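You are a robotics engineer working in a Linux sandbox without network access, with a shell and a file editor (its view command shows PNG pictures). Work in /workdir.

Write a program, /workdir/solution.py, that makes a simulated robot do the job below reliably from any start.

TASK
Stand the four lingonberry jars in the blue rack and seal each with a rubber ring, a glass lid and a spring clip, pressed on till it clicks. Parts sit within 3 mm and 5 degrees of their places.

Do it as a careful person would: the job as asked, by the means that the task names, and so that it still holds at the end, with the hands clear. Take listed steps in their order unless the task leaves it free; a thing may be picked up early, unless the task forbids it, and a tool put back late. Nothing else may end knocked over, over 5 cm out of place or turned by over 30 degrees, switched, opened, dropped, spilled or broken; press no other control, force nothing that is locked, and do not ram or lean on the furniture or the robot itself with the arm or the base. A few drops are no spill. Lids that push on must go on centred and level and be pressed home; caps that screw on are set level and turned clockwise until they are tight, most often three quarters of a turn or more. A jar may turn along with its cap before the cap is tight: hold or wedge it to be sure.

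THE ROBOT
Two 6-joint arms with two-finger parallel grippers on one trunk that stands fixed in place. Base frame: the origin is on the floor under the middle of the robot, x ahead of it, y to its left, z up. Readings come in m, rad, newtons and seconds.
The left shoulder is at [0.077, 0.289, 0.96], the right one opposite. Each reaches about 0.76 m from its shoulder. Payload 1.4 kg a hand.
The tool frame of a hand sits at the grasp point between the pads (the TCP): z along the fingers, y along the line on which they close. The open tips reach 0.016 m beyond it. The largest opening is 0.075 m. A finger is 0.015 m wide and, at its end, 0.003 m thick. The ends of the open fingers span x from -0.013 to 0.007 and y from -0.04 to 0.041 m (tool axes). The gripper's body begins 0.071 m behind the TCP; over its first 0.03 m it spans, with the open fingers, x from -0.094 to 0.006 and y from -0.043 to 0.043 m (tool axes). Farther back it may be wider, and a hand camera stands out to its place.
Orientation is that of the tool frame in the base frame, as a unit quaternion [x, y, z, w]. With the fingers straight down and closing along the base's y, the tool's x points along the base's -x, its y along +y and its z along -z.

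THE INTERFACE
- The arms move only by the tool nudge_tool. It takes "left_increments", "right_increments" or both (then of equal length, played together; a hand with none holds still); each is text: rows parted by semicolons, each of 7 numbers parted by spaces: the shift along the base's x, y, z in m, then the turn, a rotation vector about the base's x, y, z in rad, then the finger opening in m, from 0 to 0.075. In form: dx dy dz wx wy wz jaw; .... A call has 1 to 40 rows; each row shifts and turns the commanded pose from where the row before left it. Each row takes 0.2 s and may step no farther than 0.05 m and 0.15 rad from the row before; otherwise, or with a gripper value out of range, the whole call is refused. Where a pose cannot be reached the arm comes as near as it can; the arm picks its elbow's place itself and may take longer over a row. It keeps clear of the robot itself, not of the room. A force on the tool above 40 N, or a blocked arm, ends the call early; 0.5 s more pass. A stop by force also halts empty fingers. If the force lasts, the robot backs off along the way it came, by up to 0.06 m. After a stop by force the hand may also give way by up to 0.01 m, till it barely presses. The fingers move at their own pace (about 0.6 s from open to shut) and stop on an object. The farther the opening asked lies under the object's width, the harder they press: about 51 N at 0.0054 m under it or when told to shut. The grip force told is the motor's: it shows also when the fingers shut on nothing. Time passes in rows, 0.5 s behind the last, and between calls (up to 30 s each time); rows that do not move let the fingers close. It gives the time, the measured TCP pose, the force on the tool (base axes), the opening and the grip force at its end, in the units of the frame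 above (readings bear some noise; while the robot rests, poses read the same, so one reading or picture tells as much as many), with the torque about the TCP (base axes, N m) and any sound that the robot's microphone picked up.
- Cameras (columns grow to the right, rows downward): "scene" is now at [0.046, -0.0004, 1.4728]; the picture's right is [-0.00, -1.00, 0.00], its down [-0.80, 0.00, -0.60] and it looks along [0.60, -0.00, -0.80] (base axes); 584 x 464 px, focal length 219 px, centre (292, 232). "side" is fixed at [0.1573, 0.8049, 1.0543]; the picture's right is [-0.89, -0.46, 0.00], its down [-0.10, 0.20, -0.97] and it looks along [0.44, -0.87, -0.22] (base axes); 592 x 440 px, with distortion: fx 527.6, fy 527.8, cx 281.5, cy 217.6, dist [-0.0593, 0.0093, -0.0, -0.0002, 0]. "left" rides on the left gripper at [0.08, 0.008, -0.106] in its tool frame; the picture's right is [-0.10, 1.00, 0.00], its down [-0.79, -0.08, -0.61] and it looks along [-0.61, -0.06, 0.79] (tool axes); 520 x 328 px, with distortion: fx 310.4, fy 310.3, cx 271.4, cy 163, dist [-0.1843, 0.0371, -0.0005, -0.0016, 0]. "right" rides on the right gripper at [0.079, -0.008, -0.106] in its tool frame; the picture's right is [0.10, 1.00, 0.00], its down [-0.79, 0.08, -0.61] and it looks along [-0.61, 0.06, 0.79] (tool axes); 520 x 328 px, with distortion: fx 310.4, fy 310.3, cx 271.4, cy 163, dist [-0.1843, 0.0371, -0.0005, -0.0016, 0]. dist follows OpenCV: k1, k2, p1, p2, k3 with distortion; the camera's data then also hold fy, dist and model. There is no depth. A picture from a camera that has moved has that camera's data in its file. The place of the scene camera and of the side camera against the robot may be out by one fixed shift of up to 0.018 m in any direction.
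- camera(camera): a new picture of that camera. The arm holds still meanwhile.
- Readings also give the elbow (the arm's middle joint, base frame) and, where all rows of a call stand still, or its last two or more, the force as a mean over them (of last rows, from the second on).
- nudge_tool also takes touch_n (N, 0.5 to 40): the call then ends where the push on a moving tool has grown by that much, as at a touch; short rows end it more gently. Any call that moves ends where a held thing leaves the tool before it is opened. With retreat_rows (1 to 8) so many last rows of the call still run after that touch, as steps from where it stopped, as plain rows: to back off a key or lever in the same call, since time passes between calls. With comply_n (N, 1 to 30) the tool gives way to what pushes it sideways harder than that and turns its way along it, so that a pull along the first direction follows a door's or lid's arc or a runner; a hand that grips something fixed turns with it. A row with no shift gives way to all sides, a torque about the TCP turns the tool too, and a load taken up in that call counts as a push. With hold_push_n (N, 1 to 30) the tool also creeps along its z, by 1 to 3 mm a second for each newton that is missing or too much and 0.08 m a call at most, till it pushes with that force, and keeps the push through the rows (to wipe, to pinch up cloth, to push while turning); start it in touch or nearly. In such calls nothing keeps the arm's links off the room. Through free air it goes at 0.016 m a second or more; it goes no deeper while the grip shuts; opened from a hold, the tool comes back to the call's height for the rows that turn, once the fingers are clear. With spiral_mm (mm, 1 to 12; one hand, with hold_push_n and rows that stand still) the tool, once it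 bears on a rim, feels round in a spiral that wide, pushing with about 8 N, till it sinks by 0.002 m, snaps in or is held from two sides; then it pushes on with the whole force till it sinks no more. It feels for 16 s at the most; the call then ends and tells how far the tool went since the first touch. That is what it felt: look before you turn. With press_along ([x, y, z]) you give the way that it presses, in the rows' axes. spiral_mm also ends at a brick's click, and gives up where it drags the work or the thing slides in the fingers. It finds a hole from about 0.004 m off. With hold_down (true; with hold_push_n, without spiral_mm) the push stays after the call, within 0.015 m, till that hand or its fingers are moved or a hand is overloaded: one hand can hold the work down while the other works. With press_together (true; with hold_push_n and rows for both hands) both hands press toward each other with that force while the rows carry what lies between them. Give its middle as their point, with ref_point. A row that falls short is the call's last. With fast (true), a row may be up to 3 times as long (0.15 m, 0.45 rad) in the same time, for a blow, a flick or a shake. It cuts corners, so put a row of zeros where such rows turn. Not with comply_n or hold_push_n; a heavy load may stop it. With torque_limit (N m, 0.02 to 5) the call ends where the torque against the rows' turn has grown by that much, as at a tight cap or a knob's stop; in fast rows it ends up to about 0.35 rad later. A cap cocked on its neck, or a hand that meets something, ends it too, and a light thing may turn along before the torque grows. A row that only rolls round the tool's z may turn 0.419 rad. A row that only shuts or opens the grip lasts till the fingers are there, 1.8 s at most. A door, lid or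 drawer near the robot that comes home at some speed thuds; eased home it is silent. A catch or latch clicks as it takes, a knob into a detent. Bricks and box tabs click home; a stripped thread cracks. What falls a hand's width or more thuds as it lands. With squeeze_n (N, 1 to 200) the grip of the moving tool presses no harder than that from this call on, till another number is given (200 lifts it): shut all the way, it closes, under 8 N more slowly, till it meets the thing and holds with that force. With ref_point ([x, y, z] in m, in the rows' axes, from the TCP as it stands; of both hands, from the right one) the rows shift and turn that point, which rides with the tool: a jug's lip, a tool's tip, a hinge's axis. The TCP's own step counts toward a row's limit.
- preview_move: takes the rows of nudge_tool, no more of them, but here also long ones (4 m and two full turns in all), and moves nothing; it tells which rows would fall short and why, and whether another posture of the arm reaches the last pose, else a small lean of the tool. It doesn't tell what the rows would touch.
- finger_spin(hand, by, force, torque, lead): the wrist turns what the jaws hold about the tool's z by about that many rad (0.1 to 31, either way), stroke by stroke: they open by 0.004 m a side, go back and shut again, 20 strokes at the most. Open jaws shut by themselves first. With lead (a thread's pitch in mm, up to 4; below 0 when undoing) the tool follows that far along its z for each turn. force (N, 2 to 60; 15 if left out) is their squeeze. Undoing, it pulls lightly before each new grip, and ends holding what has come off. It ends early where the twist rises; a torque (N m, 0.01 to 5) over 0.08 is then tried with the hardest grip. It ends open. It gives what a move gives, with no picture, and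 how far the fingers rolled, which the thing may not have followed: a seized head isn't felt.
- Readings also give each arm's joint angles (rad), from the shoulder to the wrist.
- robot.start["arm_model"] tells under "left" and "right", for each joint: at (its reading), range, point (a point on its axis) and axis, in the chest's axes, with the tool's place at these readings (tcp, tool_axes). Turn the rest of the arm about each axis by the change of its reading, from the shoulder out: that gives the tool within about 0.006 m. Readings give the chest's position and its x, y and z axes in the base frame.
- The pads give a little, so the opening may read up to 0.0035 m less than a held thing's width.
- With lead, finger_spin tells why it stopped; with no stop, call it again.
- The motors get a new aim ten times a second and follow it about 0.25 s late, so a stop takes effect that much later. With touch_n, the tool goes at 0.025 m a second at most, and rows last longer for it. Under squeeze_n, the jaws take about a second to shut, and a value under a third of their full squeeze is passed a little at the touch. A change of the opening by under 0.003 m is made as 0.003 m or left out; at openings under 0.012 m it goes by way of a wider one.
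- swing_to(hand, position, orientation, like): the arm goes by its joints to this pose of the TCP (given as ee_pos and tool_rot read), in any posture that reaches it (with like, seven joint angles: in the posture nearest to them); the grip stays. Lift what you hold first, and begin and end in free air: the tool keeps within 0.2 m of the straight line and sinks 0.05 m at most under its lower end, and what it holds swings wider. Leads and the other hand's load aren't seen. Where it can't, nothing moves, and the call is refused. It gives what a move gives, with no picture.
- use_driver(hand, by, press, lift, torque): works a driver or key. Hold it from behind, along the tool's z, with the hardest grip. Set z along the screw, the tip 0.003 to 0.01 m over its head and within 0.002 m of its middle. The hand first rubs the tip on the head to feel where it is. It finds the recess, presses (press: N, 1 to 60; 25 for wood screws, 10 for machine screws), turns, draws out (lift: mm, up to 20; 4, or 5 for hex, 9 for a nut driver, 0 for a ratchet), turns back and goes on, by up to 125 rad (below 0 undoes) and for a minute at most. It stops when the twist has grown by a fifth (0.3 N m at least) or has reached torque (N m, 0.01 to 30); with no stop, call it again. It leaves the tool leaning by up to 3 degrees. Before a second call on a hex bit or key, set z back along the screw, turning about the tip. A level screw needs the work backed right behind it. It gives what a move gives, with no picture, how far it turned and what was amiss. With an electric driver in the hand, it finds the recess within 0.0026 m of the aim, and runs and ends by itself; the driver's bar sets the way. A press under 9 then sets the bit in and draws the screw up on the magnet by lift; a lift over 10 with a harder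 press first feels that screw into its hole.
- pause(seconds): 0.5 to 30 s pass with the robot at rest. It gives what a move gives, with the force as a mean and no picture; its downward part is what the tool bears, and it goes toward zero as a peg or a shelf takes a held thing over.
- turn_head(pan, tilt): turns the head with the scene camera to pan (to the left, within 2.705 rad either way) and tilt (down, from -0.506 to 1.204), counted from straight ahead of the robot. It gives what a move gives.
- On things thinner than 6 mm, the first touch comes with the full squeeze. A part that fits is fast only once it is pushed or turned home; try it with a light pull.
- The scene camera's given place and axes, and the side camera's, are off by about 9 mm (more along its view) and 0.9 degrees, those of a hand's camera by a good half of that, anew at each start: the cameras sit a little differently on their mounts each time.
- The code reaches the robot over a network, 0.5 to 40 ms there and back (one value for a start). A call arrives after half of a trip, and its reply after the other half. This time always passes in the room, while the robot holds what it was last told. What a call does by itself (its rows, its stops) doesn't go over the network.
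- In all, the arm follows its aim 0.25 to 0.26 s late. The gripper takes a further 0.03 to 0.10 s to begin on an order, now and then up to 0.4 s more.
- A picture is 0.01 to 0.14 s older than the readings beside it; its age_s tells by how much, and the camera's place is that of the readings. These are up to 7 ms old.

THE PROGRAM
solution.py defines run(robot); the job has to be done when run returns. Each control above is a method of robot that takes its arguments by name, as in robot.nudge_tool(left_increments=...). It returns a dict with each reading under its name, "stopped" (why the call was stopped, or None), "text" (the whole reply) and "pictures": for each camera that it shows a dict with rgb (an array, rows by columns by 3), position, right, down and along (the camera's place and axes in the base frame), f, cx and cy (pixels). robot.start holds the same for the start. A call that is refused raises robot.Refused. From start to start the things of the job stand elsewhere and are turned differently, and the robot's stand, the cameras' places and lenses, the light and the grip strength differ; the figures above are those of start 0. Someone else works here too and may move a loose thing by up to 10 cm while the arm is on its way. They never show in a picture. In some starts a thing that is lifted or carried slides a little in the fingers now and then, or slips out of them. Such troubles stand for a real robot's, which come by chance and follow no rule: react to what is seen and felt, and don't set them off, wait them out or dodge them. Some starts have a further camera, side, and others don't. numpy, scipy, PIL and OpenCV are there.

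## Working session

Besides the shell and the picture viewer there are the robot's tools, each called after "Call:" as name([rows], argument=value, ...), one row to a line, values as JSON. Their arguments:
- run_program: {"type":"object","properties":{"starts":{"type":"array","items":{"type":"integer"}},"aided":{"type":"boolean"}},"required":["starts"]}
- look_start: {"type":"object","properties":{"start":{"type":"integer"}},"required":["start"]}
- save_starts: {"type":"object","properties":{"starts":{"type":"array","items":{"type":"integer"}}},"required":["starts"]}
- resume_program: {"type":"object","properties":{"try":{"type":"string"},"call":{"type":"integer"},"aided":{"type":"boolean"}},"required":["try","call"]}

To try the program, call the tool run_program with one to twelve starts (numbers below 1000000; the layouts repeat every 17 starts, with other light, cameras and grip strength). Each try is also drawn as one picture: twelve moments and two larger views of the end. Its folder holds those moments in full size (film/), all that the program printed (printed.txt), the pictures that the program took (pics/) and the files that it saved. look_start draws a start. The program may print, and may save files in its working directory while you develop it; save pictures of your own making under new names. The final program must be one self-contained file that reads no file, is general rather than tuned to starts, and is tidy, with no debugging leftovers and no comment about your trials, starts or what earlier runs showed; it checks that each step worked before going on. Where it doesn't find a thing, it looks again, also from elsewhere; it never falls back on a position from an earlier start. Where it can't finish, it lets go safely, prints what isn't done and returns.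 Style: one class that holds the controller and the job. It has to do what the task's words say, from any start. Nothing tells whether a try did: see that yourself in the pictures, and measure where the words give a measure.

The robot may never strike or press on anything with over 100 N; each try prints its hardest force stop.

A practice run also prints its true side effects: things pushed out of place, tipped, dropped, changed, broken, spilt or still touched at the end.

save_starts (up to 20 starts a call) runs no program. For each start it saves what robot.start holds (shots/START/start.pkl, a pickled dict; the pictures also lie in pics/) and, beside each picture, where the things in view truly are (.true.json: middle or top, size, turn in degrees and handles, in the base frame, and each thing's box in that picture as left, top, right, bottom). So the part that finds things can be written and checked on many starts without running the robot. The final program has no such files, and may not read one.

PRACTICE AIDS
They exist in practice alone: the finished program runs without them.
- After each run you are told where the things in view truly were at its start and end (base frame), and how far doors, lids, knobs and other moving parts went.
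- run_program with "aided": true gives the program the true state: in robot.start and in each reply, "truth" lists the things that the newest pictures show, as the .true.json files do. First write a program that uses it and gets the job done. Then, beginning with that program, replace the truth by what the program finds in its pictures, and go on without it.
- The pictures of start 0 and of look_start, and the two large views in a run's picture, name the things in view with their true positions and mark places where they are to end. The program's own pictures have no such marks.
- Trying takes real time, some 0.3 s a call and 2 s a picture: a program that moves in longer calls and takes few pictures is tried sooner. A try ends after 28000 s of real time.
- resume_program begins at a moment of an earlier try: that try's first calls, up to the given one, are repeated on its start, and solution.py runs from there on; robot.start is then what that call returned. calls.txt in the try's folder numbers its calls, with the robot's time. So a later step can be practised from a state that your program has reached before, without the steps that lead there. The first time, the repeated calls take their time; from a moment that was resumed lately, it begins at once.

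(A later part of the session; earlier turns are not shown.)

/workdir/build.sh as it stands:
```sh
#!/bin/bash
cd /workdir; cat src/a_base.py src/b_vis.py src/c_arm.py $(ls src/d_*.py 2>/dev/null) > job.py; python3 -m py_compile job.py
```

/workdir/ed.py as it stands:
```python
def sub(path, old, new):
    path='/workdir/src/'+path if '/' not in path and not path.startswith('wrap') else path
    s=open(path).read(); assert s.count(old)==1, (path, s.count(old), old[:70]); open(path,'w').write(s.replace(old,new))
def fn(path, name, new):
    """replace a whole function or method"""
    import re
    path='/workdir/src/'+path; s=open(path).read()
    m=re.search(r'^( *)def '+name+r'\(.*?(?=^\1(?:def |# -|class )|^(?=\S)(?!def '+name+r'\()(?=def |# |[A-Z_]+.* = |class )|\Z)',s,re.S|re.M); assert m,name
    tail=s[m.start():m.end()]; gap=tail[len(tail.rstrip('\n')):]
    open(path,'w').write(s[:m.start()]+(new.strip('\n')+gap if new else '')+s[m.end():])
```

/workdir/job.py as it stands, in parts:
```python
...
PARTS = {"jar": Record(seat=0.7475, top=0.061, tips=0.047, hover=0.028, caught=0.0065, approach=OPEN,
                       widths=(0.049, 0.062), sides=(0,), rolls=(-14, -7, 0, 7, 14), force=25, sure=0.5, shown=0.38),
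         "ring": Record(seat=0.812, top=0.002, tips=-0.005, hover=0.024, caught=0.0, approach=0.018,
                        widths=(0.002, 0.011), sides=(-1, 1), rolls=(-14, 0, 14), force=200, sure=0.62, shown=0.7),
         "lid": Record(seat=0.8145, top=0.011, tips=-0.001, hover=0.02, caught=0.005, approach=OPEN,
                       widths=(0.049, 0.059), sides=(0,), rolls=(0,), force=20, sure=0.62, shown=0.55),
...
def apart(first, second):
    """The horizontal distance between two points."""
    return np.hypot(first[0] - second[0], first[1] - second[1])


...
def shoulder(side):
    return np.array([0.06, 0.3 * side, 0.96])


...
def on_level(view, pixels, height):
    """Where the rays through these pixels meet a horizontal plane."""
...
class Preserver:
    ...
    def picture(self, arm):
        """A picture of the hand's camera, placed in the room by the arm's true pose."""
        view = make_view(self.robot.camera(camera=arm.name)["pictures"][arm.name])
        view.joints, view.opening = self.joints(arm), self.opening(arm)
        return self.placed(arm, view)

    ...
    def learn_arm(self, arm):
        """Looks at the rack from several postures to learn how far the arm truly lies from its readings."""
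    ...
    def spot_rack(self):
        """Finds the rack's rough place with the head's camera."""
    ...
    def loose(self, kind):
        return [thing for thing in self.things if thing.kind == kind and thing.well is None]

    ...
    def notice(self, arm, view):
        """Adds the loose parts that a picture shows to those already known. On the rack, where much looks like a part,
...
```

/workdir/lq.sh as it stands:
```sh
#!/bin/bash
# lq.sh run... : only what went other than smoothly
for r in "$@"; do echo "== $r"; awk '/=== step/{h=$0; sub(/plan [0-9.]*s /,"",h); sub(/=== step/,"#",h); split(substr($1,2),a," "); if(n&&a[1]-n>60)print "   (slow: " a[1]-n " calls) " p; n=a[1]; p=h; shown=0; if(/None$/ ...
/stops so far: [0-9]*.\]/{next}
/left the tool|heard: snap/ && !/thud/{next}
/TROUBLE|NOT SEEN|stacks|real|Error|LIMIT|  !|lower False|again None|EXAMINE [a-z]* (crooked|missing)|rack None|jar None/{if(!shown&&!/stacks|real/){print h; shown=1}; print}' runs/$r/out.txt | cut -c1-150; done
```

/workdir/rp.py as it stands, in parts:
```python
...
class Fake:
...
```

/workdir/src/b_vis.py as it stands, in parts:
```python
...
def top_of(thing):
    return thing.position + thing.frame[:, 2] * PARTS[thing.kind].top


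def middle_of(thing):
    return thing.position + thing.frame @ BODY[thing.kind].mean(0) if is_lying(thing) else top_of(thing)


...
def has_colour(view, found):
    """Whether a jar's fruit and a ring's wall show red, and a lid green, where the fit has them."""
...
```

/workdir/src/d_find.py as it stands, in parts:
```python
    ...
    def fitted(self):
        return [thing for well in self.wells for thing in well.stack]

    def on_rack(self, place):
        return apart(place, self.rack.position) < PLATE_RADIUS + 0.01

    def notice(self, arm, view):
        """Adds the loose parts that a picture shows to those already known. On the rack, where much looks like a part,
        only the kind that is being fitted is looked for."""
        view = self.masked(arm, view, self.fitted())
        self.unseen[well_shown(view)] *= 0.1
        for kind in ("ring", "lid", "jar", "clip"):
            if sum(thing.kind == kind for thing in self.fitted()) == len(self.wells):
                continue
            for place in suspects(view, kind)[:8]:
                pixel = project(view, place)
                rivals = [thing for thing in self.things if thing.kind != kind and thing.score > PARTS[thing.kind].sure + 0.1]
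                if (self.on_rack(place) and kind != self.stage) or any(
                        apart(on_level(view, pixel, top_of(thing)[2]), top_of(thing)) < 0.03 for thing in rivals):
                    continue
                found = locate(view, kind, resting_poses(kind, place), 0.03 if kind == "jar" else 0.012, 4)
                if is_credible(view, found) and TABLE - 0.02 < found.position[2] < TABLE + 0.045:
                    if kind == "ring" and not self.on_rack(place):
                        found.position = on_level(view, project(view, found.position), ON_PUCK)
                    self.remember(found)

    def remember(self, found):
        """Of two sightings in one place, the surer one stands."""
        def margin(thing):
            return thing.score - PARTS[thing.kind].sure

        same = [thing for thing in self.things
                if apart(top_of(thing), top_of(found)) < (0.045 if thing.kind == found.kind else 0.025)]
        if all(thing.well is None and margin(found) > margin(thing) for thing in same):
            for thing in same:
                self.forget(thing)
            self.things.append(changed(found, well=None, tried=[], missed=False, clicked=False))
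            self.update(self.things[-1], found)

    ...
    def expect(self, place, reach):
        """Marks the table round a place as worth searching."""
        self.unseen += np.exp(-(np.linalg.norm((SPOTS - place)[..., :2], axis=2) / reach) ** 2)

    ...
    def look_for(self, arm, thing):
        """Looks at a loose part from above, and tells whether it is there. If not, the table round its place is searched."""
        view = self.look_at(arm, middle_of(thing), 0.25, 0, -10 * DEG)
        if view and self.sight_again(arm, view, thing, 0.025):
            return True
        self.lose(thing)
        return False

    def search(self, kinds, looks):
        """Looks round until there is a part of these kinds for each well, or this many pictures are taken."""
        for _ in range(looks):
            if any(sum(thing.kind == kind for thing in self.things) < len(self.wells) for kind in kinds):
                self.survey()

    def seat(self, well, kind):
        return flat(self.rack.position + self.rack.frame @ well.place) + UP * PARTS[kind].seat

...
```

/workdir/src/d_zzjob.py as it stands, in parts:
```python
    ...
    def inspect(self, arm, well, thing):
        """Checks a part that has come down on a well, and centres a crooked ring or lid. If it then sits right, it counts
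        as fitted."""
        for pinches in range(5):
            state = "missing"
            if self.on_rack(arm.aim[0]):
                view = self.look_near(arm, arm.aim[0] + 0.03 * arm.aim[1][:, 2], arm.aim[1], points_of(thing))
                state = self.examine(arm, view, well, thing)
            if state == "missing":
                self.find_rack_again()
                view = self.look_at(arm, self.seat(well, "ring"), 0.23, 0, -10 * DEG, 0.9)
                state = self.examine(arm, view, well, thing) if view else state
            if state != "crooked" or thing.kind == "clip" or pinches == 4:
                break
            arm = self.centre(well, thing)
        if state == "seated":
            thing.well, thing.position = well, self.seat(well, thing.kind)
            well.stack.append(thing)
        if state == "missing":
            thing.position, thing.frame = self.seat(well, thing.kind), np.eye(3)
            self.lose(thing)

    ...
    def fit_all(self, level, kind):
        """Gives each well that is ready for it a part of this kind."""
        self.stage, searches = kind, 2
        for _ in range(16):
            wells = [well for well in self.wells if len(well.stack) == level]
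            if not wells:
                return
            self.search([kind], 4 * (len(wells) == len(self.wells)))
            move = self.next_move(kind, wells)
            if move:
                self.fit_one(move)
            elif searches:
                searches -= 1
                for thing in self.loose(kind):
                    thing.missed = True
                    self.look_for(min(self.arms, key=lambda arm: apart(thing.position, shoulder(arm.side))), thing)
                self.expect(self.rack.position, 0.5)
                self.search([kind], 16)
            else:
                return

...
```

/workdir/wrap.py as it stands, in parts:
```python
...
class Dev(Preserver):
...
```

View /workdir/v/a.png

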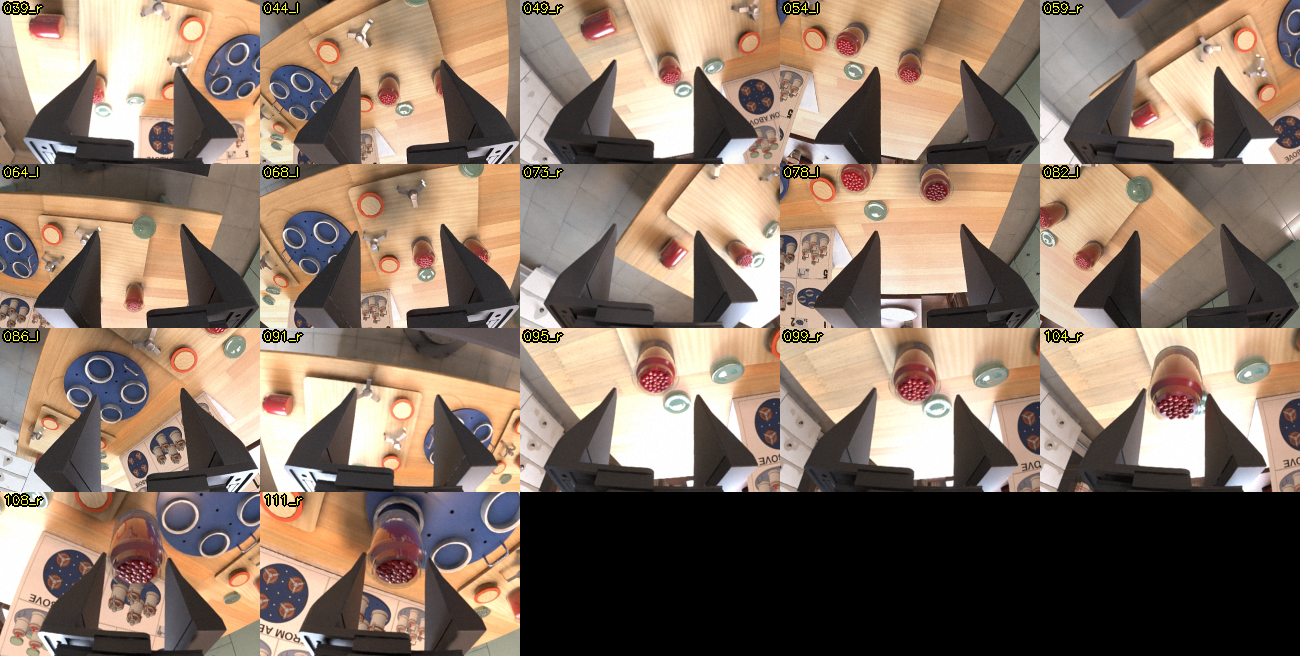

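```bash
cd /workdir && cat src/b_vis.py
```

```text
# ---------------------------------------------------------------- finding things

def blue_disc(view, near, within):
    """The middle of the blue patch that best matches the rack's plate, or None. Cameras differ in how blue it shows."""
    tones, options = blueness(cv2.GaussianBlur(view.rgb, (0, 0), 1)), []
    for least in (0.2, 0.1, 0.0, -0.1):
        blue = cv2.morphologyEx(((tones > least) & (view.hidden == 0)).astype(np.uint8), cv2.MORPH_OPEN, np.ones((3, 3)))
        for pixels in blobs(cv2.morphologyEx(blue, cv2.MORPH_CLOSE, np.ones((5, 5))), 400):
            rim = on_level(view, cv2.convexHull(pixels.astype(np.int32))[:, 0], PLATE)[:, :2].astype(np.float32)
            middle, radius = cv2.minEnclosingCircle(rim / MM)
            middle = np.r_[np.array(middle) * MM, PLATE]
            mismatch = abs(radius * MM / PLATE_RADIUS - 1) + abs(cv2.contourArea(rim) / (np.pi * PLATE_RADIUS ** 2) - 1)
            if apart(middle, near) < within and mismatch < 0.7 and np.median(tones[pixels[:, 1], pixels[:, 0]]) > 0.15:
                options.append((mismatch + apart(middle, near), middle))
    return min(options, key=lambda option: option[0])[1] if options else None


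def find_rack(view, near):
    """The full pose of the empty rack in a picture whose own pose is still rough, or None."""
    middle = blue_disc(view, near, 0.15)
    if middle is None:
        return None
    plate = align([view], plate_outline, middle, np.eye(3), [0.02] * 3 + [0.05, 0.05, 0.001], (20, 12, 8, 5))
    rims = np.vstack([well + circle(24, (RIM_INNER + RIM_OUTER) / 2, RIM_HEIGHT) for well in well_places()])
    blurred = blueness(cv2.GaussianBlur(view.rgb, (0, 0), 2))
    frames = [plate.frame @ turn(UP * yaw) for yaw in np.arange(-45, 45, 3) * DEG]
    frame = min(frames, key=lambda frame: sample(blurred, project(view, plate.position + rims @ frame.T)).mean())
    found = align([view], lambda eye: rack_outline(eye, blueness), plate.position, frame, [0.02] * 3 + [0.1] * 3,
                  (10, 7, 5, 3, 2, 2))
    return found if found.fit > 0.55 and found.seen > 150 else None


def edge_field(view):
    """For each pixel, the direction of its edge as a doubled angle, scaled from 0 (no edge) to 1 (a clear one)."""
    if not hasattr(view, "field"):
        levels = np.log(view.rgb + 15)
        grey = levels.mean(2, keepdims=True)
        bands = np.dstack([cv2.GaussianBlur(grey, (0, 0), 0.8), 2 * cv2.GaussianBlur(levels - grey, (0, 0), 1.1)])
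        across, down = cv2.Sobel(bands, -1, 1, 0), cv2.Sobel(bands, -1, 0, 1)
        power = (across ** 2 + down ** 2).sum(2)
        field = np.dstack([(across ** 2 - down ** 2).sum(2), 2 * (across * down).sum(2)])
        view.field = field / (power + 3 * np.median(power[view.hidden == 0]) + 1e-4)[..., None]
    return view.field * (view.hidden == 0)[..., None]


def template(view, outline, position, frame):
    """A body's outline in a picture: its pixels, and what the edge field should be there."""
    curves = outline((view.origin - position) @ frame)
    points, tangents = np.vstack([curve[0] for curve in curves]), np.vstack([curve[1] for curve in curves])
    pixels = project(view, position + points @ frame.T)
    along = unit(project(view, position + (points + 1e-4 * unit(tangents)) @ frame.T) - pixels)
    return pixels, np.stack([along[:, 1] ** 2 - along[:, 0] ** 2, -2 * along[:, 0] * along[:, 1]], 1)


def agreement(views, outline, position, frame):
    """How well the pictures' edges run along a body's outline: about 0 by chance, 1 at best."""
    total, count = 0.0, 0.0
    for view in views:
        pixels, wanted = template(view, outline, position, frame)
        seen = in_sight(view, pixels)
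        total += (sample(edge_field(view), pixels) * wanted)[seen].sum()
        count += seen.sum() + 0.3 * (~seen).sum()
    return total / count


def slide_over(view, outline, poses, radius):
    """Shifts the outline of each pose over the picture. Gives (agreement, position, frame) at its best shift, best first."""
    pad = 200
    field = cv2.copyMakeBorder(cv2.GaussianBlur(edge_field(view), (0, 0), 1), pad, pad, pad, pad, cv2.BORDER_CONSTANT)
    found = []
    for position, frame in poses:
        middle = position + frame[:, 2] * 0.02
        reach = int(min(radius * view.focal[0] / np.linalg.norm(middle - view.origin), 80)) + 1
        pixels, wanted = template(view, outline, position, frame)
        scores = np.zeros((2 * reach + 1, 2 * reach + 1), np.float32)
        for (column, row), weights in zip(pixels.round().astype(int) + pad - reach, wanted.astype(np.float32)):
            patch = field[max(row, 0):row + len(scores), max(column, 0):column + len(scores)]
            if patch.shape[:2] == scores.shape:
                scores += patch @ weights
        shift = np.array(np.unravel_index(scores.argmax(), scores.shape))[::-1] - reach
        moved = on_level(view, project(view, middle) + shift, middle[2]) - middle
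        found.append((scores.max() / len(pixels), position + moved, frame))
    return sorted(found, key=lambda option: -option[0])


def resting_poses(kind, place):
    """The ways in which a part may rest near this place: level, astride a board's edge, or on its side."""
    place = flat(place)
    if kind == "ring":
        return ([(place + UP * height, np.eye(3)) for height in (ON_PUCK, BOARD, TABLE)]
                + [(place + UP * ON_PUCK, turn(axis * tilt * DEG)) for tilt in (14, 30) for axis in circle(tilt // 2)])
    lean = {"jar": 14, "lid": 17, "clip": 12}[kind] * DEG
    stances = [(place + UP * height, np.eye(3)) for height in (BOARD, TABLE)]
    stances += [(place + UP * (TABLE + 0.007), turn(axis * lean)) for axis in circle({"jar": 16, "lid": 8, "clip": 6}[kind])]
    if kind == "clip":
        return [(position, frame @ turn(UP * yaw)) for position, frame in stances for yaw in np.arange(0, 120, 10) * DEG]
    if kind == "jar":
        stances = [(place + UP * position[2] - flat(frame[:, 2]) * 0.06, frame) for position, frame in stances]
        stances += [(place + UP * (height + 0.027) - flat(axis) * 0.036, tilt_to(unit(axis + UP * 0.04)))
                    for axis in circle(72) for height in (TABLE, BOARD)]
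    return stances


def seated_poses(kind, seat):
    """The ways in which a part may lie on a jar."""
    if kind == "clip":
        return [(seat + UP * rise, turn(UP * yaw)) for rise in (0, 0.008) for yaw in np.arange(0, 120, 10) * DEG]
    return [(seat, np.eye(3))] + [(seat + UP * 0.005, turn(axis * tilt * DEG)) for tilt in (12, 26) for axis in circle(tilt // 2)]


def tilt_of(frame):
    return angle_between(UP, frame[:, 2])


def is_level(frame):
    return tilt_of(frame) < 6 * DEG


def levelled(frame):
    return tilt_to(frame[:, 2]).T @ frame


def top_of(thing):
    return thing.position + thing.frame[:, 2] * PARTS[thing.kind].top


def middle_of(thing):
    return thing.position + thing.frame @ BODY[thing.kind].mean(0) if is_lying(thing) else top_of(thing)


def is_lying(thing):
    return thing.kind == "jar" and thing.frame[2, 2] < 0.5


def is_on_peg(thing):
    return thing.kind == "ring" and bool(abs(thing.position[2] - ON_PUCK) < 0.008)


def is_stuck(thing):
    """Whether a ring sits on its peg so that no finger gets inside it."""
    return is_on_peg(thing) and (tilt_of(thing.frame) < HANG - 10 * DEG or thing.missed)


def peg_of(ring):
    return flat(ring.position) - flat(ring.frame[:, 2]) * HANG_SHIFT / np.sin(HANG) + UP * ON_PUCK


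def hanging(peg, low):
    """The pose of a ring that hangs aslant on this peg, with its low side in this direction."""
    return peg + low * HANG_SHIFT, turn(np.cross(UP, low) * HANG)


def points_of(thing):
    return thing.position + BODY[thing.kind] @ thing.frame.T


def fit_part(views, kind, position, frame, spread, outline=None):
    """Aligns a part's outline and scores how well it fits."""
    outline = outline or OUTLINE[kind]
    found = align(views, outline, position, frame, spread, (4, 3, 2, 2))
    found.kind, found.score = kind, np.sqrt(max(agreement(views, outline, found.position, found.frame), 0) * found.fit)
    return found


def squareness(view, jar):
    """How much redder a lying jar's outline is in the corners at its foot than in those at its neck."""
    aside = unit(np.cross(UP, (view.origin - jar.position) @ jar.frame)) * (FRUIT[0] + HEAP[0]) / 2
    corners = np.array([[sense * aside + UP * (height + rise) for sense in (-1, 1) for rise in (0, 0.002, 0.004)]
                        for height in (0.008, 0.06)])
    foot, neck = redness(sample(view.rgb, project(view, jar.position + corners @ jar.frame.T))).mean(1)
    return np.clip(foot - neck, -0.4, 0.4)


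def locate_jar(view, poses, radius):
    """The best fit of a jar. Its outline says little of its slope, so each stance is fitted nearly as it is."""
    ranked = slide_over(view, jar_outline, poses, radius)
    options = []
    for least, most, count in ((0, 6, 2), (6, 60, 4), (60, 180, 8)):
        stances = [option[1:] for option in ranked if least * DEG <= tilt_of(option[2]) < most * DEG][:count]
        options += [fit_part([view], "jar", *stance, [0.005, 0.005, 0.003, 0.01, 0.01, 0.03]) for stance in stances]
    return max(options, key=lambda jar: jar.score + (0.2 * squareness(view, jar) - 0.05 if is_lying(jar) else 0.03 * is_level(jar.frame)))


def locate(view, kind, poses, radius, tries=5):
    """The best fit of a part among these poses, each shifted by up to `radius`. A level one is preferred."""
    if kind == "jar":
        return locate_jar(view, poses, radius)
    ranked = slide_over(view, OUTLINE[kind], poses, radius)
    level = [option for option in ranked[tries:] if is_level(option[2])]
    options = [fit_part([view], kind, position, frame, [0.005] * 3 + [0.1] * 3) for _, position, frame in ranked[:tries] + level[:1]]
    return max(options, key=lambda found: found.score + 0.05 * is_level(found.frame)
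               - 0.15 * (kind == "ring" and tilt_of(found.frame) > HANG + 5 * DEG))


def at_rest(views, found, heights):
    """Fits a level part again, knowing that it stands at one of these heights."""
    height = min(heights, key=lambda height: abs(height - found.position[2]))
    if not is_level(found.frame) or abs(height - found.position[2]) > 0.008:
        return found
    top, eye, rise = top_of(found), views[-1].origin, PARTS[found.kind].top
    position = eye + (top - eye) * (height + rise - eye[2]) / (top[2] - eye[2]) - UP * rise
    return fit_part(views, found.kind, position, levelled(found.frame), [0.005, 0.005, 0.0003, 0.003, 0.003, 0.1])


def has_colour(view, found):
    """Whether a jar's fruit and a ring's wall show red, and a lid green, where the fit has them."""
    def red(points, percentile):
        pixels = project(view, found.position + points @ found.frame.T)
        values = redness(sample(view.rgb, pixels))[in_sight(view, pixels)]
        return np.percentile(values, percentile) if len(values) > 8 else np.nan

    on_jar = found.position[2] > PARTS["ring"].seat - 0.015
    if found.kind == "jar":
        return red(np.vstack([cylinder(0.012, 0.055, 0.066), circle(12, 0.012, 0.035)]), 85) > 0.42
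    if found.kind == "ring":
        wall = red(circle(24, WALL, RING[2]), 30)
        return wall > 0.25 and (on_jar or wall > red(circle(24, 0.012, RING[2]), 50) + 0.2)
    most = 0.25 if on_jar else np.fmax(0.12, red(circle(24, 0.036), 50) - 0.08)
    return found.kind == "clip" or red(circle(24, 0.0255, LID[2]), 40) < most


def is_credible(view, found):
    return found.score > PARTS[found.kind].sure and has_colour(view, found)


def from_above(view, height):
    """The picture as a map of the table at this height, 2 mm to a cell: the cells' places, colours, and which are seen."""
    places = np.dstack([*np.meshgrid(np.arange(0.15, 0.8, 0.002), np.arange(-0.7, 0.7, 0.002), indexing="ij")])
    places = np.dstack([places, np.full(places.shape[:2], height)])
    pixels = project(view, places)
    offsets = places - view.origin
    facing = (unit(offsets) @ view.axes[:, 2] > 0.6) & (unit(offsets)[..., 2] < -0.55)
    return places, sample(view.rgb, pixels), in_sight(view, pixels) & facing


def well_shown(view):
    """Which places of the table a picture shows from above, near enough, and with room for a part round them."""
    offsets = SPOTS - view.origin
    whole = np.all([in_sight(view, project(view, SPOTS + shift)) for shift in circle(6, 0.03, 0.015)], 0)
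    return whole & (unit(offsets)[..., 2] < -0.6) & (unit(offsets) @ view.axes[:, 2] > 0.65) & (np.linalg.norm(offsets, axis=2) < 0.52)


def band_mean(values, seen, inner, outer):
    """The mean of a map's seen cells between two distances, in mm, from each cell."""
    distance = 2 * np.hypot(*np.mgrid[-25:26, -25:26])
    band = ((distance >= inner) & (distance <= outer)).astype(np.float32)
    weight = cv2.filter2D(seen.astype(np.float32), -1, band)
    return cv2.filter2D((values * seen).astype(np.float32), -1, band) / np.maximum(weight, 1)


def clip_likeness(colours, seen):
    """How well a map's edges form a clip's hub and three arms round each cell."""
    field = edge_field(Record(rgb=colours, hidden=(~seen).astype(np.uint8)))
    above = Record(origin=UP * 10, axes=np.array([Y, X, -UP]).T, focal=np.full(2, 5000.0), centre=np.full(2, 20.0),
                   lens=np.zeros(5))
    best = np.zeros(seen.shape, np.float32)
    for yaw in np.arange(0, 120, 10) * DEG:
        pixels, wanted = template(above, clip_outline, np.zeros(3), turn(UP * yaw))
        top = (np.abs(np.linalg.norm(pixels - 20, axis=1) - 9.5) < 4.3)
        kernel = np.zeros((41, 41, 2), np.float32)
        np.add.at(kernel, tuple(pixels[top].round().astype(int).T[::-1]), wanted[top] / top.sum())
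        best = np.maximum(best, sum(cv2.filter2D(field[..., i], -1, kernel[..., i]) for i in (0, 1)))
    return best


def suspects(view, kind):
    """The places on the table that look most like a part of this kind."""
    places, colours, seen = from_above(view, {"jar": 0.795, "ring": 0.765, "lid": 0.757, "clip": 0.772}[kind])
    if not seen.any():
        return []
    red = np.clip(redness(colours), -0.15, 1.1)
    if kind == "jar":
        likeness = band_mean(red, seen, 0, 15) - band_mean(red, seen, 38, 50) - 0.25
    elif kind == "ring":
        likeness = band_mean(red, seen, 22, 28) - np.maximum(band_mean(red, seen, 0, 17), band_mean(red, seen, 33, 39)) - 0.12
    elif kind == "lid":
        likeness = band_mean(red, seen, 32, 40) - band_mean(red, seen, 0, 26) - 0.02
        likeness *= band_mean(blueness(colours), seen, 0, 26) < 0.35
    else:
        likeness = clip_likeness(colours, seen) - 0.2
    likeness = likeness * seen
    peaks = (likeness > 0) & (likeness == cv2.dilate(likeness, np.ones((35, 35))))
    return list(places[peaks][np.argsort(-likeness[peaks])])
```

```bash
cd /workdir && cat > t58.py <<'E'
from rp import *
run='050_start33'; R=Fake(run,33); os.chdir('/tmp')
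b=Dev(R); R.b=b; b.limit=40; b.cheat=False
b.spot_rack()
for arm in b.arms: b.learn_arm(arm)
keep=[f for f in R.F if int(os.path.basename(f)[:3]) in (39,49,59)]
f0=b.arms[1].flaws.copy(); rng=np.random.default_rng(0)
for it in range(14):
    R.F=list(keep); b.things=[]; b.pegs=[]; b.arms[1].flaws=f0+rng.normal(size=15)*np.r_[[.002]*12,[.0003]*3]
    while R.F:
        v=b.picture(b.arms[1]); b.notice(b.arms[1],v)
    print([(t.kind,(t.position*1000).round().astype(int).tolist(),round(float(t.score),2)) for t in b.things if apart(t.position,(.5,-.25))<.11],len(b.loose('ring')))
E
python3 t58.py
```

```text
[('jar', [483, -218, 778], 0.6), ('ring', [494, -257, 766], 0.98), ('lid', [540, -346, 747], 0.84), ('clip', [413, -248, 741], 0.73)] 2
[('jar', [485, -220, 778], 0.61), ('lid', [541, -348, 748], 0.84), ('clip', [413, -250, 741], 0.73)] 1
[('ring', [495, -258, 766], 0.98), ('lid', [541, -347, 747], 0.84), ('clip', [414, -249, 741], 0.73)] 2
[('ring', [490, -258, 766], 0.98), ('lid', [536, -348, 746], 0.84), ('clip', [408, -248, 741], 0.73)] 2
[('ring', [494, -258, 766], 0.98), ('lid', [540, -347, 747], 0.84), ('clip', [412, -249, 743], 0.73)] 2
[('ring', [495, -260, 766], 0.98), ('lid', [541, -350, 747], 0.84), ('clip', [413, -251, 741], 0.73)] 2
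[('jar', [486, -220, 778], 0.61), ('lid', [542, -348, 747], 0.84), ('clip', [415, -250, 741], 0.73)] 1
[('jar', [486, -220, 778], 0.61), ('lid', [543, -348, 748], 0.84), ('clip', [415, -250, 741], 0.73)] 1
[('ring', [496, -257, 766], 0.98), ('lid', [542, -346, 747], 0.85), ('clip', [414, -248, 741], 0.73)] 2
[('ring', [494, -259, 766], 0.98), ('lid', [540, -347, 747], 0.84), ('clip', [413, -249, 740], 0.73)] 2
[('ring', [497, -257, 766], 0.98), ('lid', [543, -347, 748], 0.84), ('clip', [415, -249, 742], 0.73)] 2
[('ring', [495, -258, 766], 0.98), ('lid', [541, -348, 747], 0.84), ('clip', [413, -250, 741], 0.73)] 2
[('ring', [495, -257, 766], 0.98), ('lid', [541, -347, 747], 0.84), ('clip', [414, -248, 741], 0.73)] 2
[('jar', [487, -217, 778], 0.61), ('lid', [543, -346, 748], 0.84), ('clip', [414, -248, 742], 0.73)] 1
```

```bash
cd /workdir && python3 - <<'E'
from ed import *
sub('d_find.py','''                rivals = [thing for thing in self.things if thing.kind != kind and thing.score > PARTS[thing.kind].sure + 0.1]
                if (self.on_rack(place) and kind != self.stage) or any(
                        apart(on_level(view, pixel, top_of(thing)[2]), top_of(thing)) < 0.03 for thing in rivals):
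''','''                taken = [middle_of(thing) for thing in self.things if thing.kind != kind and sureness(thing) > 0.2]
                if (self.on_rack(place) and kind != self.stage) or any(
                        apart(on_level(view, pixel, middle[2]), middle) < 0.03 for middle in taken):
''')
sub('d_find.py','''        def margin(thing):
            return thing.score - PARTS[thing.kind].sure

        same = [thing for thing in self.things
                if apart(top_of(thing), top_of(found)) < (0.045 if thing.kind == found.kind else 0.025)]
        if all(thing.well is None and margin(found) > margin(thing) for thing in same):
''','''        same = [thing for thing in self.things
                if apart(middle_of(thing), middle_of(found)) < (0.045 if thing.kind == found.kind else 0.03)]
        if all(thing.well is None and sureness(found) > sureness(thing) for thing in same):
''')
sub('b_vis.py','''def is_credible(view, found):
    return found.score > PARTS[found.kind].sure and has_colour(view, found)
''','''def sureness(found):
    return found.score - PARTS[found.kind].sure


def is_credible(view, found):
    return sureness(found) > 0 and has_colour(view, found)
''')
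sub('d_find.py','''    def on_rack(self, place):''','''    def all_fitted(self, kind):
        return sum(thing.kind == kind for thing in self.fitted()) == len(self.wells)

    def on_rack(self, place):''')
sub('d_find.py','''            if sum(thing.kind == kind for thing in self.fitted()) == len(self.wells):
                continue
''','''            if self.all_fitted(kind):
                continue
''')
sub('d_zzjob.py','''            well.stack.append(thing)
''','''            well.stack.append(thing)
            self.things = [other for other in self.things if other.well or not self.all_fitted(other.kind)]
''')
sub('d_zzjob.py','''                searches -= 1
                for thing in self.loose(kind):
                    thing.missed = True
                    self.look_for(min(self.arms, key=lambda arm: apart(thing.position, shoulder(arm.side))), thing)
                self.expect(self.rack.position, 0.5)
                self.search([kind], 16)
''','''                searches -= 1
                self.look_again(kind)
''')
sub('d_find.py','''    def seat(self, well, kind):''','''    def look_again(self, kind):
        """Checks the loose parts of a kind and whatever seems to stand in their way, and searches the whole table."""
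        places = [middle_of(thing) for thing in self.loose(kind)]
        for thing in list(self.things):
            if thing.well is None and any(apart(middle_of(thing), place) < 0.1 for place in places):
                thing.missed = True
                self.look_for(min(self.arms, key=lambda arm: apart(thing.position, shoulder(arm.side))), thing)
        self.expect(self.rack.position, 0.5)
        self.search([kind], 16)

    def seat(self, well, kind):''')
E
./build.sh; python3 t58.py
```

```text
[('ring', [494, -257, 766], 0.98), ('lid', [540, -346, 747], 0.84), ('clip', [413, -248, 741], 0.73)] 2
[('ring', [495, -258, 766], 0.98), ('lid', [541, -348, 748], 0.84), ('clip', [413, -250, 741], 0.73)] 2
[('ring', [495, -258, 766], 0.98), ('lid', [541, -347, 747], 0.84), ('clip', [414, -249, 741], 0.73)] 2
[('ring', [490, -258, 766], 0.98), ('lid', [536, -348, 746], 0.84), ('clip', [408, -248, 741], 0.73)] 2
[('ring', [494, -258, 766], 0.98), ('lid', [540, -347, 747], 0.84), ('clip', [412, -249, 743], 0.73)] 2
[('ring', [495, -260, 766], 0.98), ('lid', [541, -350, 747], 0.84), ('clip', [413, -251, 741], 0.73)] 2
[('ring', [497, -259, 766], 0.98), ('lid', [542, -348, 747], 0.84), ('clip', [415, -250, 741], 0.73)] 2
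[('ring', [497, -259, 766], 0.98), ('lid', [543, -348, 748], 0.84), ('clip', [415, -250, 741], 0.73)] 2
[('ring', [496, -257, 766], 0.98), ('lid', [542, -346, 747], 0.85), ('clip', [414, -248, 741], 0.73)] 2
[('ring', [494, -259, 766], 0.98), ('lid', [540, -347, 747], 0.84), ('clip', [413, -249, 740], 0.73)] 2
[('ring', [497, -257, 766], 0.98), ('lid', [543, -347, 748], 0.84), ('clip', [415, -249, 742], 0.73)] 2
[('ring', [495, -258, 766], 0.98), ('lid', [541, -348, 747], 0.84), ('clip', [413, -250, 741], 0.73)] 2
[('ring', [495, -257, 766], 0.98), ('lid', [541, -347, 747], 0.84), ('clip', [414, -248, 741], 0.73)] 2
[('ring', [497, -256, 766], 0.98), ('lid', [543, -346, 748], 0.84), ('clip', [414, -248, 742], 0.73)] 2
```

Call:
run_program(starts=[41,47,34,43,37,38], aided=true)

```text
start 41: the program ran to its end; ended at 959 s after 588 calls; force stops 0; side effects: none; picture: runs/053_start41/film.png
truly, at the start (base frame, m): preserving rack middle [0.443, 0.04, 0.759], turned 80.0 degrees; lingonberry jar middle [0.671, 0.453, 0.768], turned -88.0 degrees; rubber ring middle [0.56, 0.23, 0.767], turned -90.0 degrees; glass lid middle [0.582, 0.334, 0.756], turned -78.0 degrees; lingonberry jar middle [0.655, -0.254, 0.776], turned 142.0 degrees; rubber ring middle [0.56, -0.15, 0.767], turned -90.0 degrees; glass lid middle [0.552, -0.207, 0.756], turned 55.0 degrees; lingonberry jar middle [0.39, 0.43, 0.786], turned -90.0 degrees; rubber ring middle [0.39, 0.23, 0.767], turned -90.0 degrees; glass lid middle [0.48, 0.477, 0.756], turned 147.0 degrees; lingonberry jar middle [0.348, -0.379, 0.786], turned -6.0 degrees; rubber ring middle [0.39, -0.15, 0.767], turned -90.0 degrees; glass lid middle [0.475, -0.35, 0.756], turned -90.0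 degrees; spring clip middle [0.482, 0.23, 0.772], turned -90.0 degrees; spring clip middle [0.577, -0.358, 0.772], turned -63.0 degrees; spring clip middle [0.456, 0.34, 0.772], turned 169.0 degrees
truly, at the end (base frame, m): preserving rack middle [0.443, 0.04, 0.759], turned 80.0 degrees; lingonberry jar middle [0.502, 0.08, 0.784], turned -175.0 degrees; rubber ring middle [0.502, 0.081, 0.813], turned -107.0 degrees; glass lid middle [0.503, 0.08, 0.821], turned -101.0 degrees; lingonberry jar middle [0.484, -0.018, 0.784], turned 171.0 degrees; rubber ring middle [0.485, -0.017, 0.813], turned -137.0 degrees; glass lid middle [0.485, -0.017, 0.821], turned 18.0 degrees; lingonberry jar middle [0.403, 0.099, 0.784], turned -138.0 degrees; rubber ring middle [0.403, 0.099, 0.813], turned -82.0 degrees; glass lid middle [0.403, 0.099, 0.821], turned 70.0 degrees; lingonberry jar middle [0.386, -0.001, 0.784], turned 52.0 degrees; rubber ring middle [0.386, -0.001, 0.813], turned -86.0 degrees; glass lid middle [0.386, 0.0, 0.821], turned -41.0 degrees; spring clip middle [0.508, 0.079, 0.826], turned -99.0 degrees; spring clip middle [0.487, -0.011, 0.826], turned -23.0 degrees; spring clip middle [0.399, 0.093, 0.826], turned 141.0 degrees

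start 47: the simulator could not run this start; take another

start 34: the program ran to its end; ended at 1318 s after 744 calls; force stops 0; side effects: preserve jar2 broken; picture: runs/053_start34/film.png
truly, at the start (base frame, m): preserving rack middle [0.513, -0.068, 0.759], turned -87.0 degrees; lingonberry jar middle [0.678, 0.33, 0.768], turned 80.0 degrees; rubber ring middle [0.56, 0.13, 0.767], turned -90.0 degrees; glass lid middle [0.64, 0.208, 0.746], turned -118.0 degrees; lingonberry jar middle [0.636, -0.449, 0.776], turned 135.0 degrees; rubber ring middle [0.551, -0.249, 0.767], turned -87.0 degrees; glass lid middle [0.578, -0.322, 0.756], turned 74.0 degrees; lingonberry jar middle [0.392, 0.347, 0.786], turned -90.0 degrees; rubber ring middle [0.39, 0.13, 0.767], turned -90.0 degrees; glass lid middle [0.475, 0.33, 0.756], turned -90.0 degrees; lingonberry jar middle [0.393, -0.459, 0.786], turned -87.0 degrees; rubber ring middle [0.381, -0.259, 0.767], turned -87.0 degrees; glass lid middle [0.478, -0.454, 0.756], turned -87.0 degrees; spring clip middle [0.468, 0.217, 0.772], turned 122.0 degrees; spring clip middle [0.472, -0.251, 0.772], turned -62.0 degrees; spring clip middle [0.359, 0.205, 0.77], turned -115.0 degrees
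truly, at the end (base frame, m): preserving rack middle [0.513, -0.068, 0.759], turned -87.0 degrees; lingonberry jar middle [0.46, -0.02, 0.784], turned 0.0 degrees; rubber ring middle [0.561, 0.13, 0.767], turned -90.0 degrees; glass lid middle [0.64, 0.208, 0.746], turned -118.0 degrees; lingonberry jar middle [0.56, -0.016, 0.784], turned -177.0 degrees; rubber ring middle [0.565, -0.115, 0.813], turned -50.0 degrees; glass lid middle [0.561, -0.015, 0.821], turned 61.0 degrees; lingonberry jar middle [-10.989, -9.345, -59.99], turned -154.0 degrees; rubber ring middle [0.56, -0.016, 0.813], turned -133.0 degrees; glass lid middle [0.46, -0.019, 0.821], turned -104.0 degrees; lingonberry jar middle [0.566, -0.115, 0.784], turned -39.0 degrees; rubber ring middle [0.46, -0.019, 0.813], turned -35.0 degrees; glass lid middle [0.565, -0.116, 0.821], turned -45.0 degrees; spring clip middle [0.634, 0.206, 0.762], turned 104.0 degrees; spring clip middle [0.571, -0.111, 0.826], turned -47.0 degrees; spring clip middle [0.566, -0.018, 0.826], turned -109.0 degrees

start 43: the program ran to its end; ended at 1099 s after 641 calls; force stops 0; side effects: none; picture: runs/053_start43/film.png
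truly, at the start (base frame, m): preserving rack middle [0.476, -0.114, 0.759], turned -95.0 degrees; lingonberry jar middle [0.605, 0.291, 0.786], turned 56.0 degrees; rubber ring middle [0.56, 0.07, 0.767], turned -91.0 degrees; glass lid middle [0.616, 0.168, 0.754], turned -19.0 degrees; lingonberry jar middle [0.635, -0.512, 0.781], turned 87.0 degrees; rubber ring middle [0.551, -0.304, 0.767], turned -87.0 degrees; glass lid middle [0.611, -0.396, 0.754], turned -159.0 degrees; lingonberry jar middle [0.351, 0.315, 0.786], turned 25.0 degrees; rubber ring middle [0.39, 0.073, 0.767], turned -91.0 degrees; glass lid middle [0.478, 0.272, 0.756], turned -91.0 degrees; lingonberry jar middle [0.394, -0.514, 0.786], turned -87.0 degrees; rubber ring middle [0.382, -0.314, 0.767], turned -87.0 degrees; glass lid middle [0.479, -0.509, 0.756], turned -87.0 degrees; spring clip middle [0.482, 0.072, 0.772], turned -91.0 degrees; spring clip middle [0.524, -0.404, 0.772], turned -87.0 degrees; spring clip middle [0.44, 0.165, 0.772], turned -102.0 degrees
truly, at the end (base frame, m): preserving rack middle [0.476, -0.114, 0.759], turned -95.0 degrees; lingonberry jar middle [0.422, -0.159, 0.784], turned 6.0 degrees; rubber ring middle [0.43, -0.06, 0.813], turned 167.0 degrees; glass lid middle [0.53, -0.067, 0.821], turned -45.0 degrees; lingonberry jar middle [0.521, -0.167, 0.784], turned 122.0 degrees; rubber ring middle [0.531, -0.068, 0.813], turned -56.0 degrees; glass lid middle [0.521, -0.166, 0.821], turned -139.0 degrees; lingonberry jar middle [0.431, -0.06, 0.784], turned -19.0 degrees; rubber ring middle [0.423, -0.159, 0.813], turned 174.0 degrees; glass lid middle [0.431, -0.061, 0.821], turned -114.0 degrees; lingonberry jar middle [0.53, -0.068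, 0.784], turned -17.0 degrees; rubber ring middle [0.521, -0.167, 0.813], turned -74.0 degrees; glass lid middle [0.423, -0.16, 0.821], turned -39.0 degrees; spring clip middle [0.537, -0.07, 0.826], turned -106.0 degrees; spring clip middle [0.527, -0.164, 0.826], turned -61.0 degrees; spring clip middle [0.436, -0.064, 0.826], turned -126.0 degrees

start 37: the simulator could not run this start; take another

start 38: the program ran to its end; ended at 1133 s after 669 calls; force stops 0; side effects: none; picture: runs/053_start38/film.png
truly, at the start (base frame, m): preserving rack middle [0.392, -0.046, 0.759], turned -90.0 degrees; lingonberry jar middle [0.577, 0.333, 0.768], turned -89.0 degrees; rubber ring middle [0.46, 0.13, 0.767], turned -90.0 degrees; glass lid middle [0.517, 0.169, 0.754], turned -93.0 degrees; lingonberry jar middle [0.378, -0.377, 0.786], turned -88.0 degrees; rubber ring middle [0.463, -0.257, 0.767], turned -89.0 degrees; glass lid middle [0.495, -0.374, 0.756], turned 70.0 degrees; lingonberry jar middle [0.29, 0.368, 0.786], turned 150.0 degrees; rubber ring middle [0.29, 0.13, 0.767], turned -90.0 degrees; glass lid middle [0.263, 0.251, 0.756], turned 130.0 degrees; lingonberry jar middle [0.269, -0.493, 0.786], turned 31.0 degrees; rubber ring middle [0.293, -0.26, 0.767], turned -89.0 degrees; glass lid middle [0.53, -0.458, 0.753], turned 17.0 degrees; spring clip middle [0.382, 0.13, 0.772], turned -90.0 degrees; spring clip middle [0.437, -0.463, 0.772], turned -151.0 degrees; spring clip middle [0.372, 0.237, 0.772], turned -136.0 degrees
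truly, at the end (base frame, m): preserving rack middle [0.392, -0.046, 0.759], turned -90.0 degrees; lingonberry jar middle [0.443, 0.005, 0.784], turned -138.0 degrees; rubber ring middle [0.343, 0.003, 0.813], turned -174.0 degrees; glass lid middle [0.443, -0.096, 0.821], turned 115.0 degrees; lingonberry jar middle [0.443, -0.096, 0.784], turned -38.0 degrees; rubber ring middle [0.444, -0.097, 0.813], turned -76.0 degrees; glass lid middle [0.343, -0.095, 0.821], turned 102.0 degrees; lingonberry jar middle [0.342, 0.003, 0.784], turned 86.0 degrees; rubber ring middle [0.443, 0.006, 0.813], turned -156.0 degrees; glass lid middle [0.343, 0.002, 0.821], turned 155.0 degrees; lingonberry jar middle [0.343, -0.095, 0.784], turned 126.0 degrees; rubber ring middle [0.344, -0.095, 0.813], turned -100.0 degrees; glass lid middle [0.443, 0.005, 0.821], turned 69.0 degrees; spring clip middle [0.349, 0.001, 0.826], turned -109.0 degrees; spring clip middle [0.45, -0.097, 0.826], turned -100.0 degrees; spring clip middle [0.445, -0.001, 0.826], turned -163.0 degrees
```

```bash
cd /workdir && ./lq.sh $(ls runs | grep ^052_)
```

```text
(no output)
```

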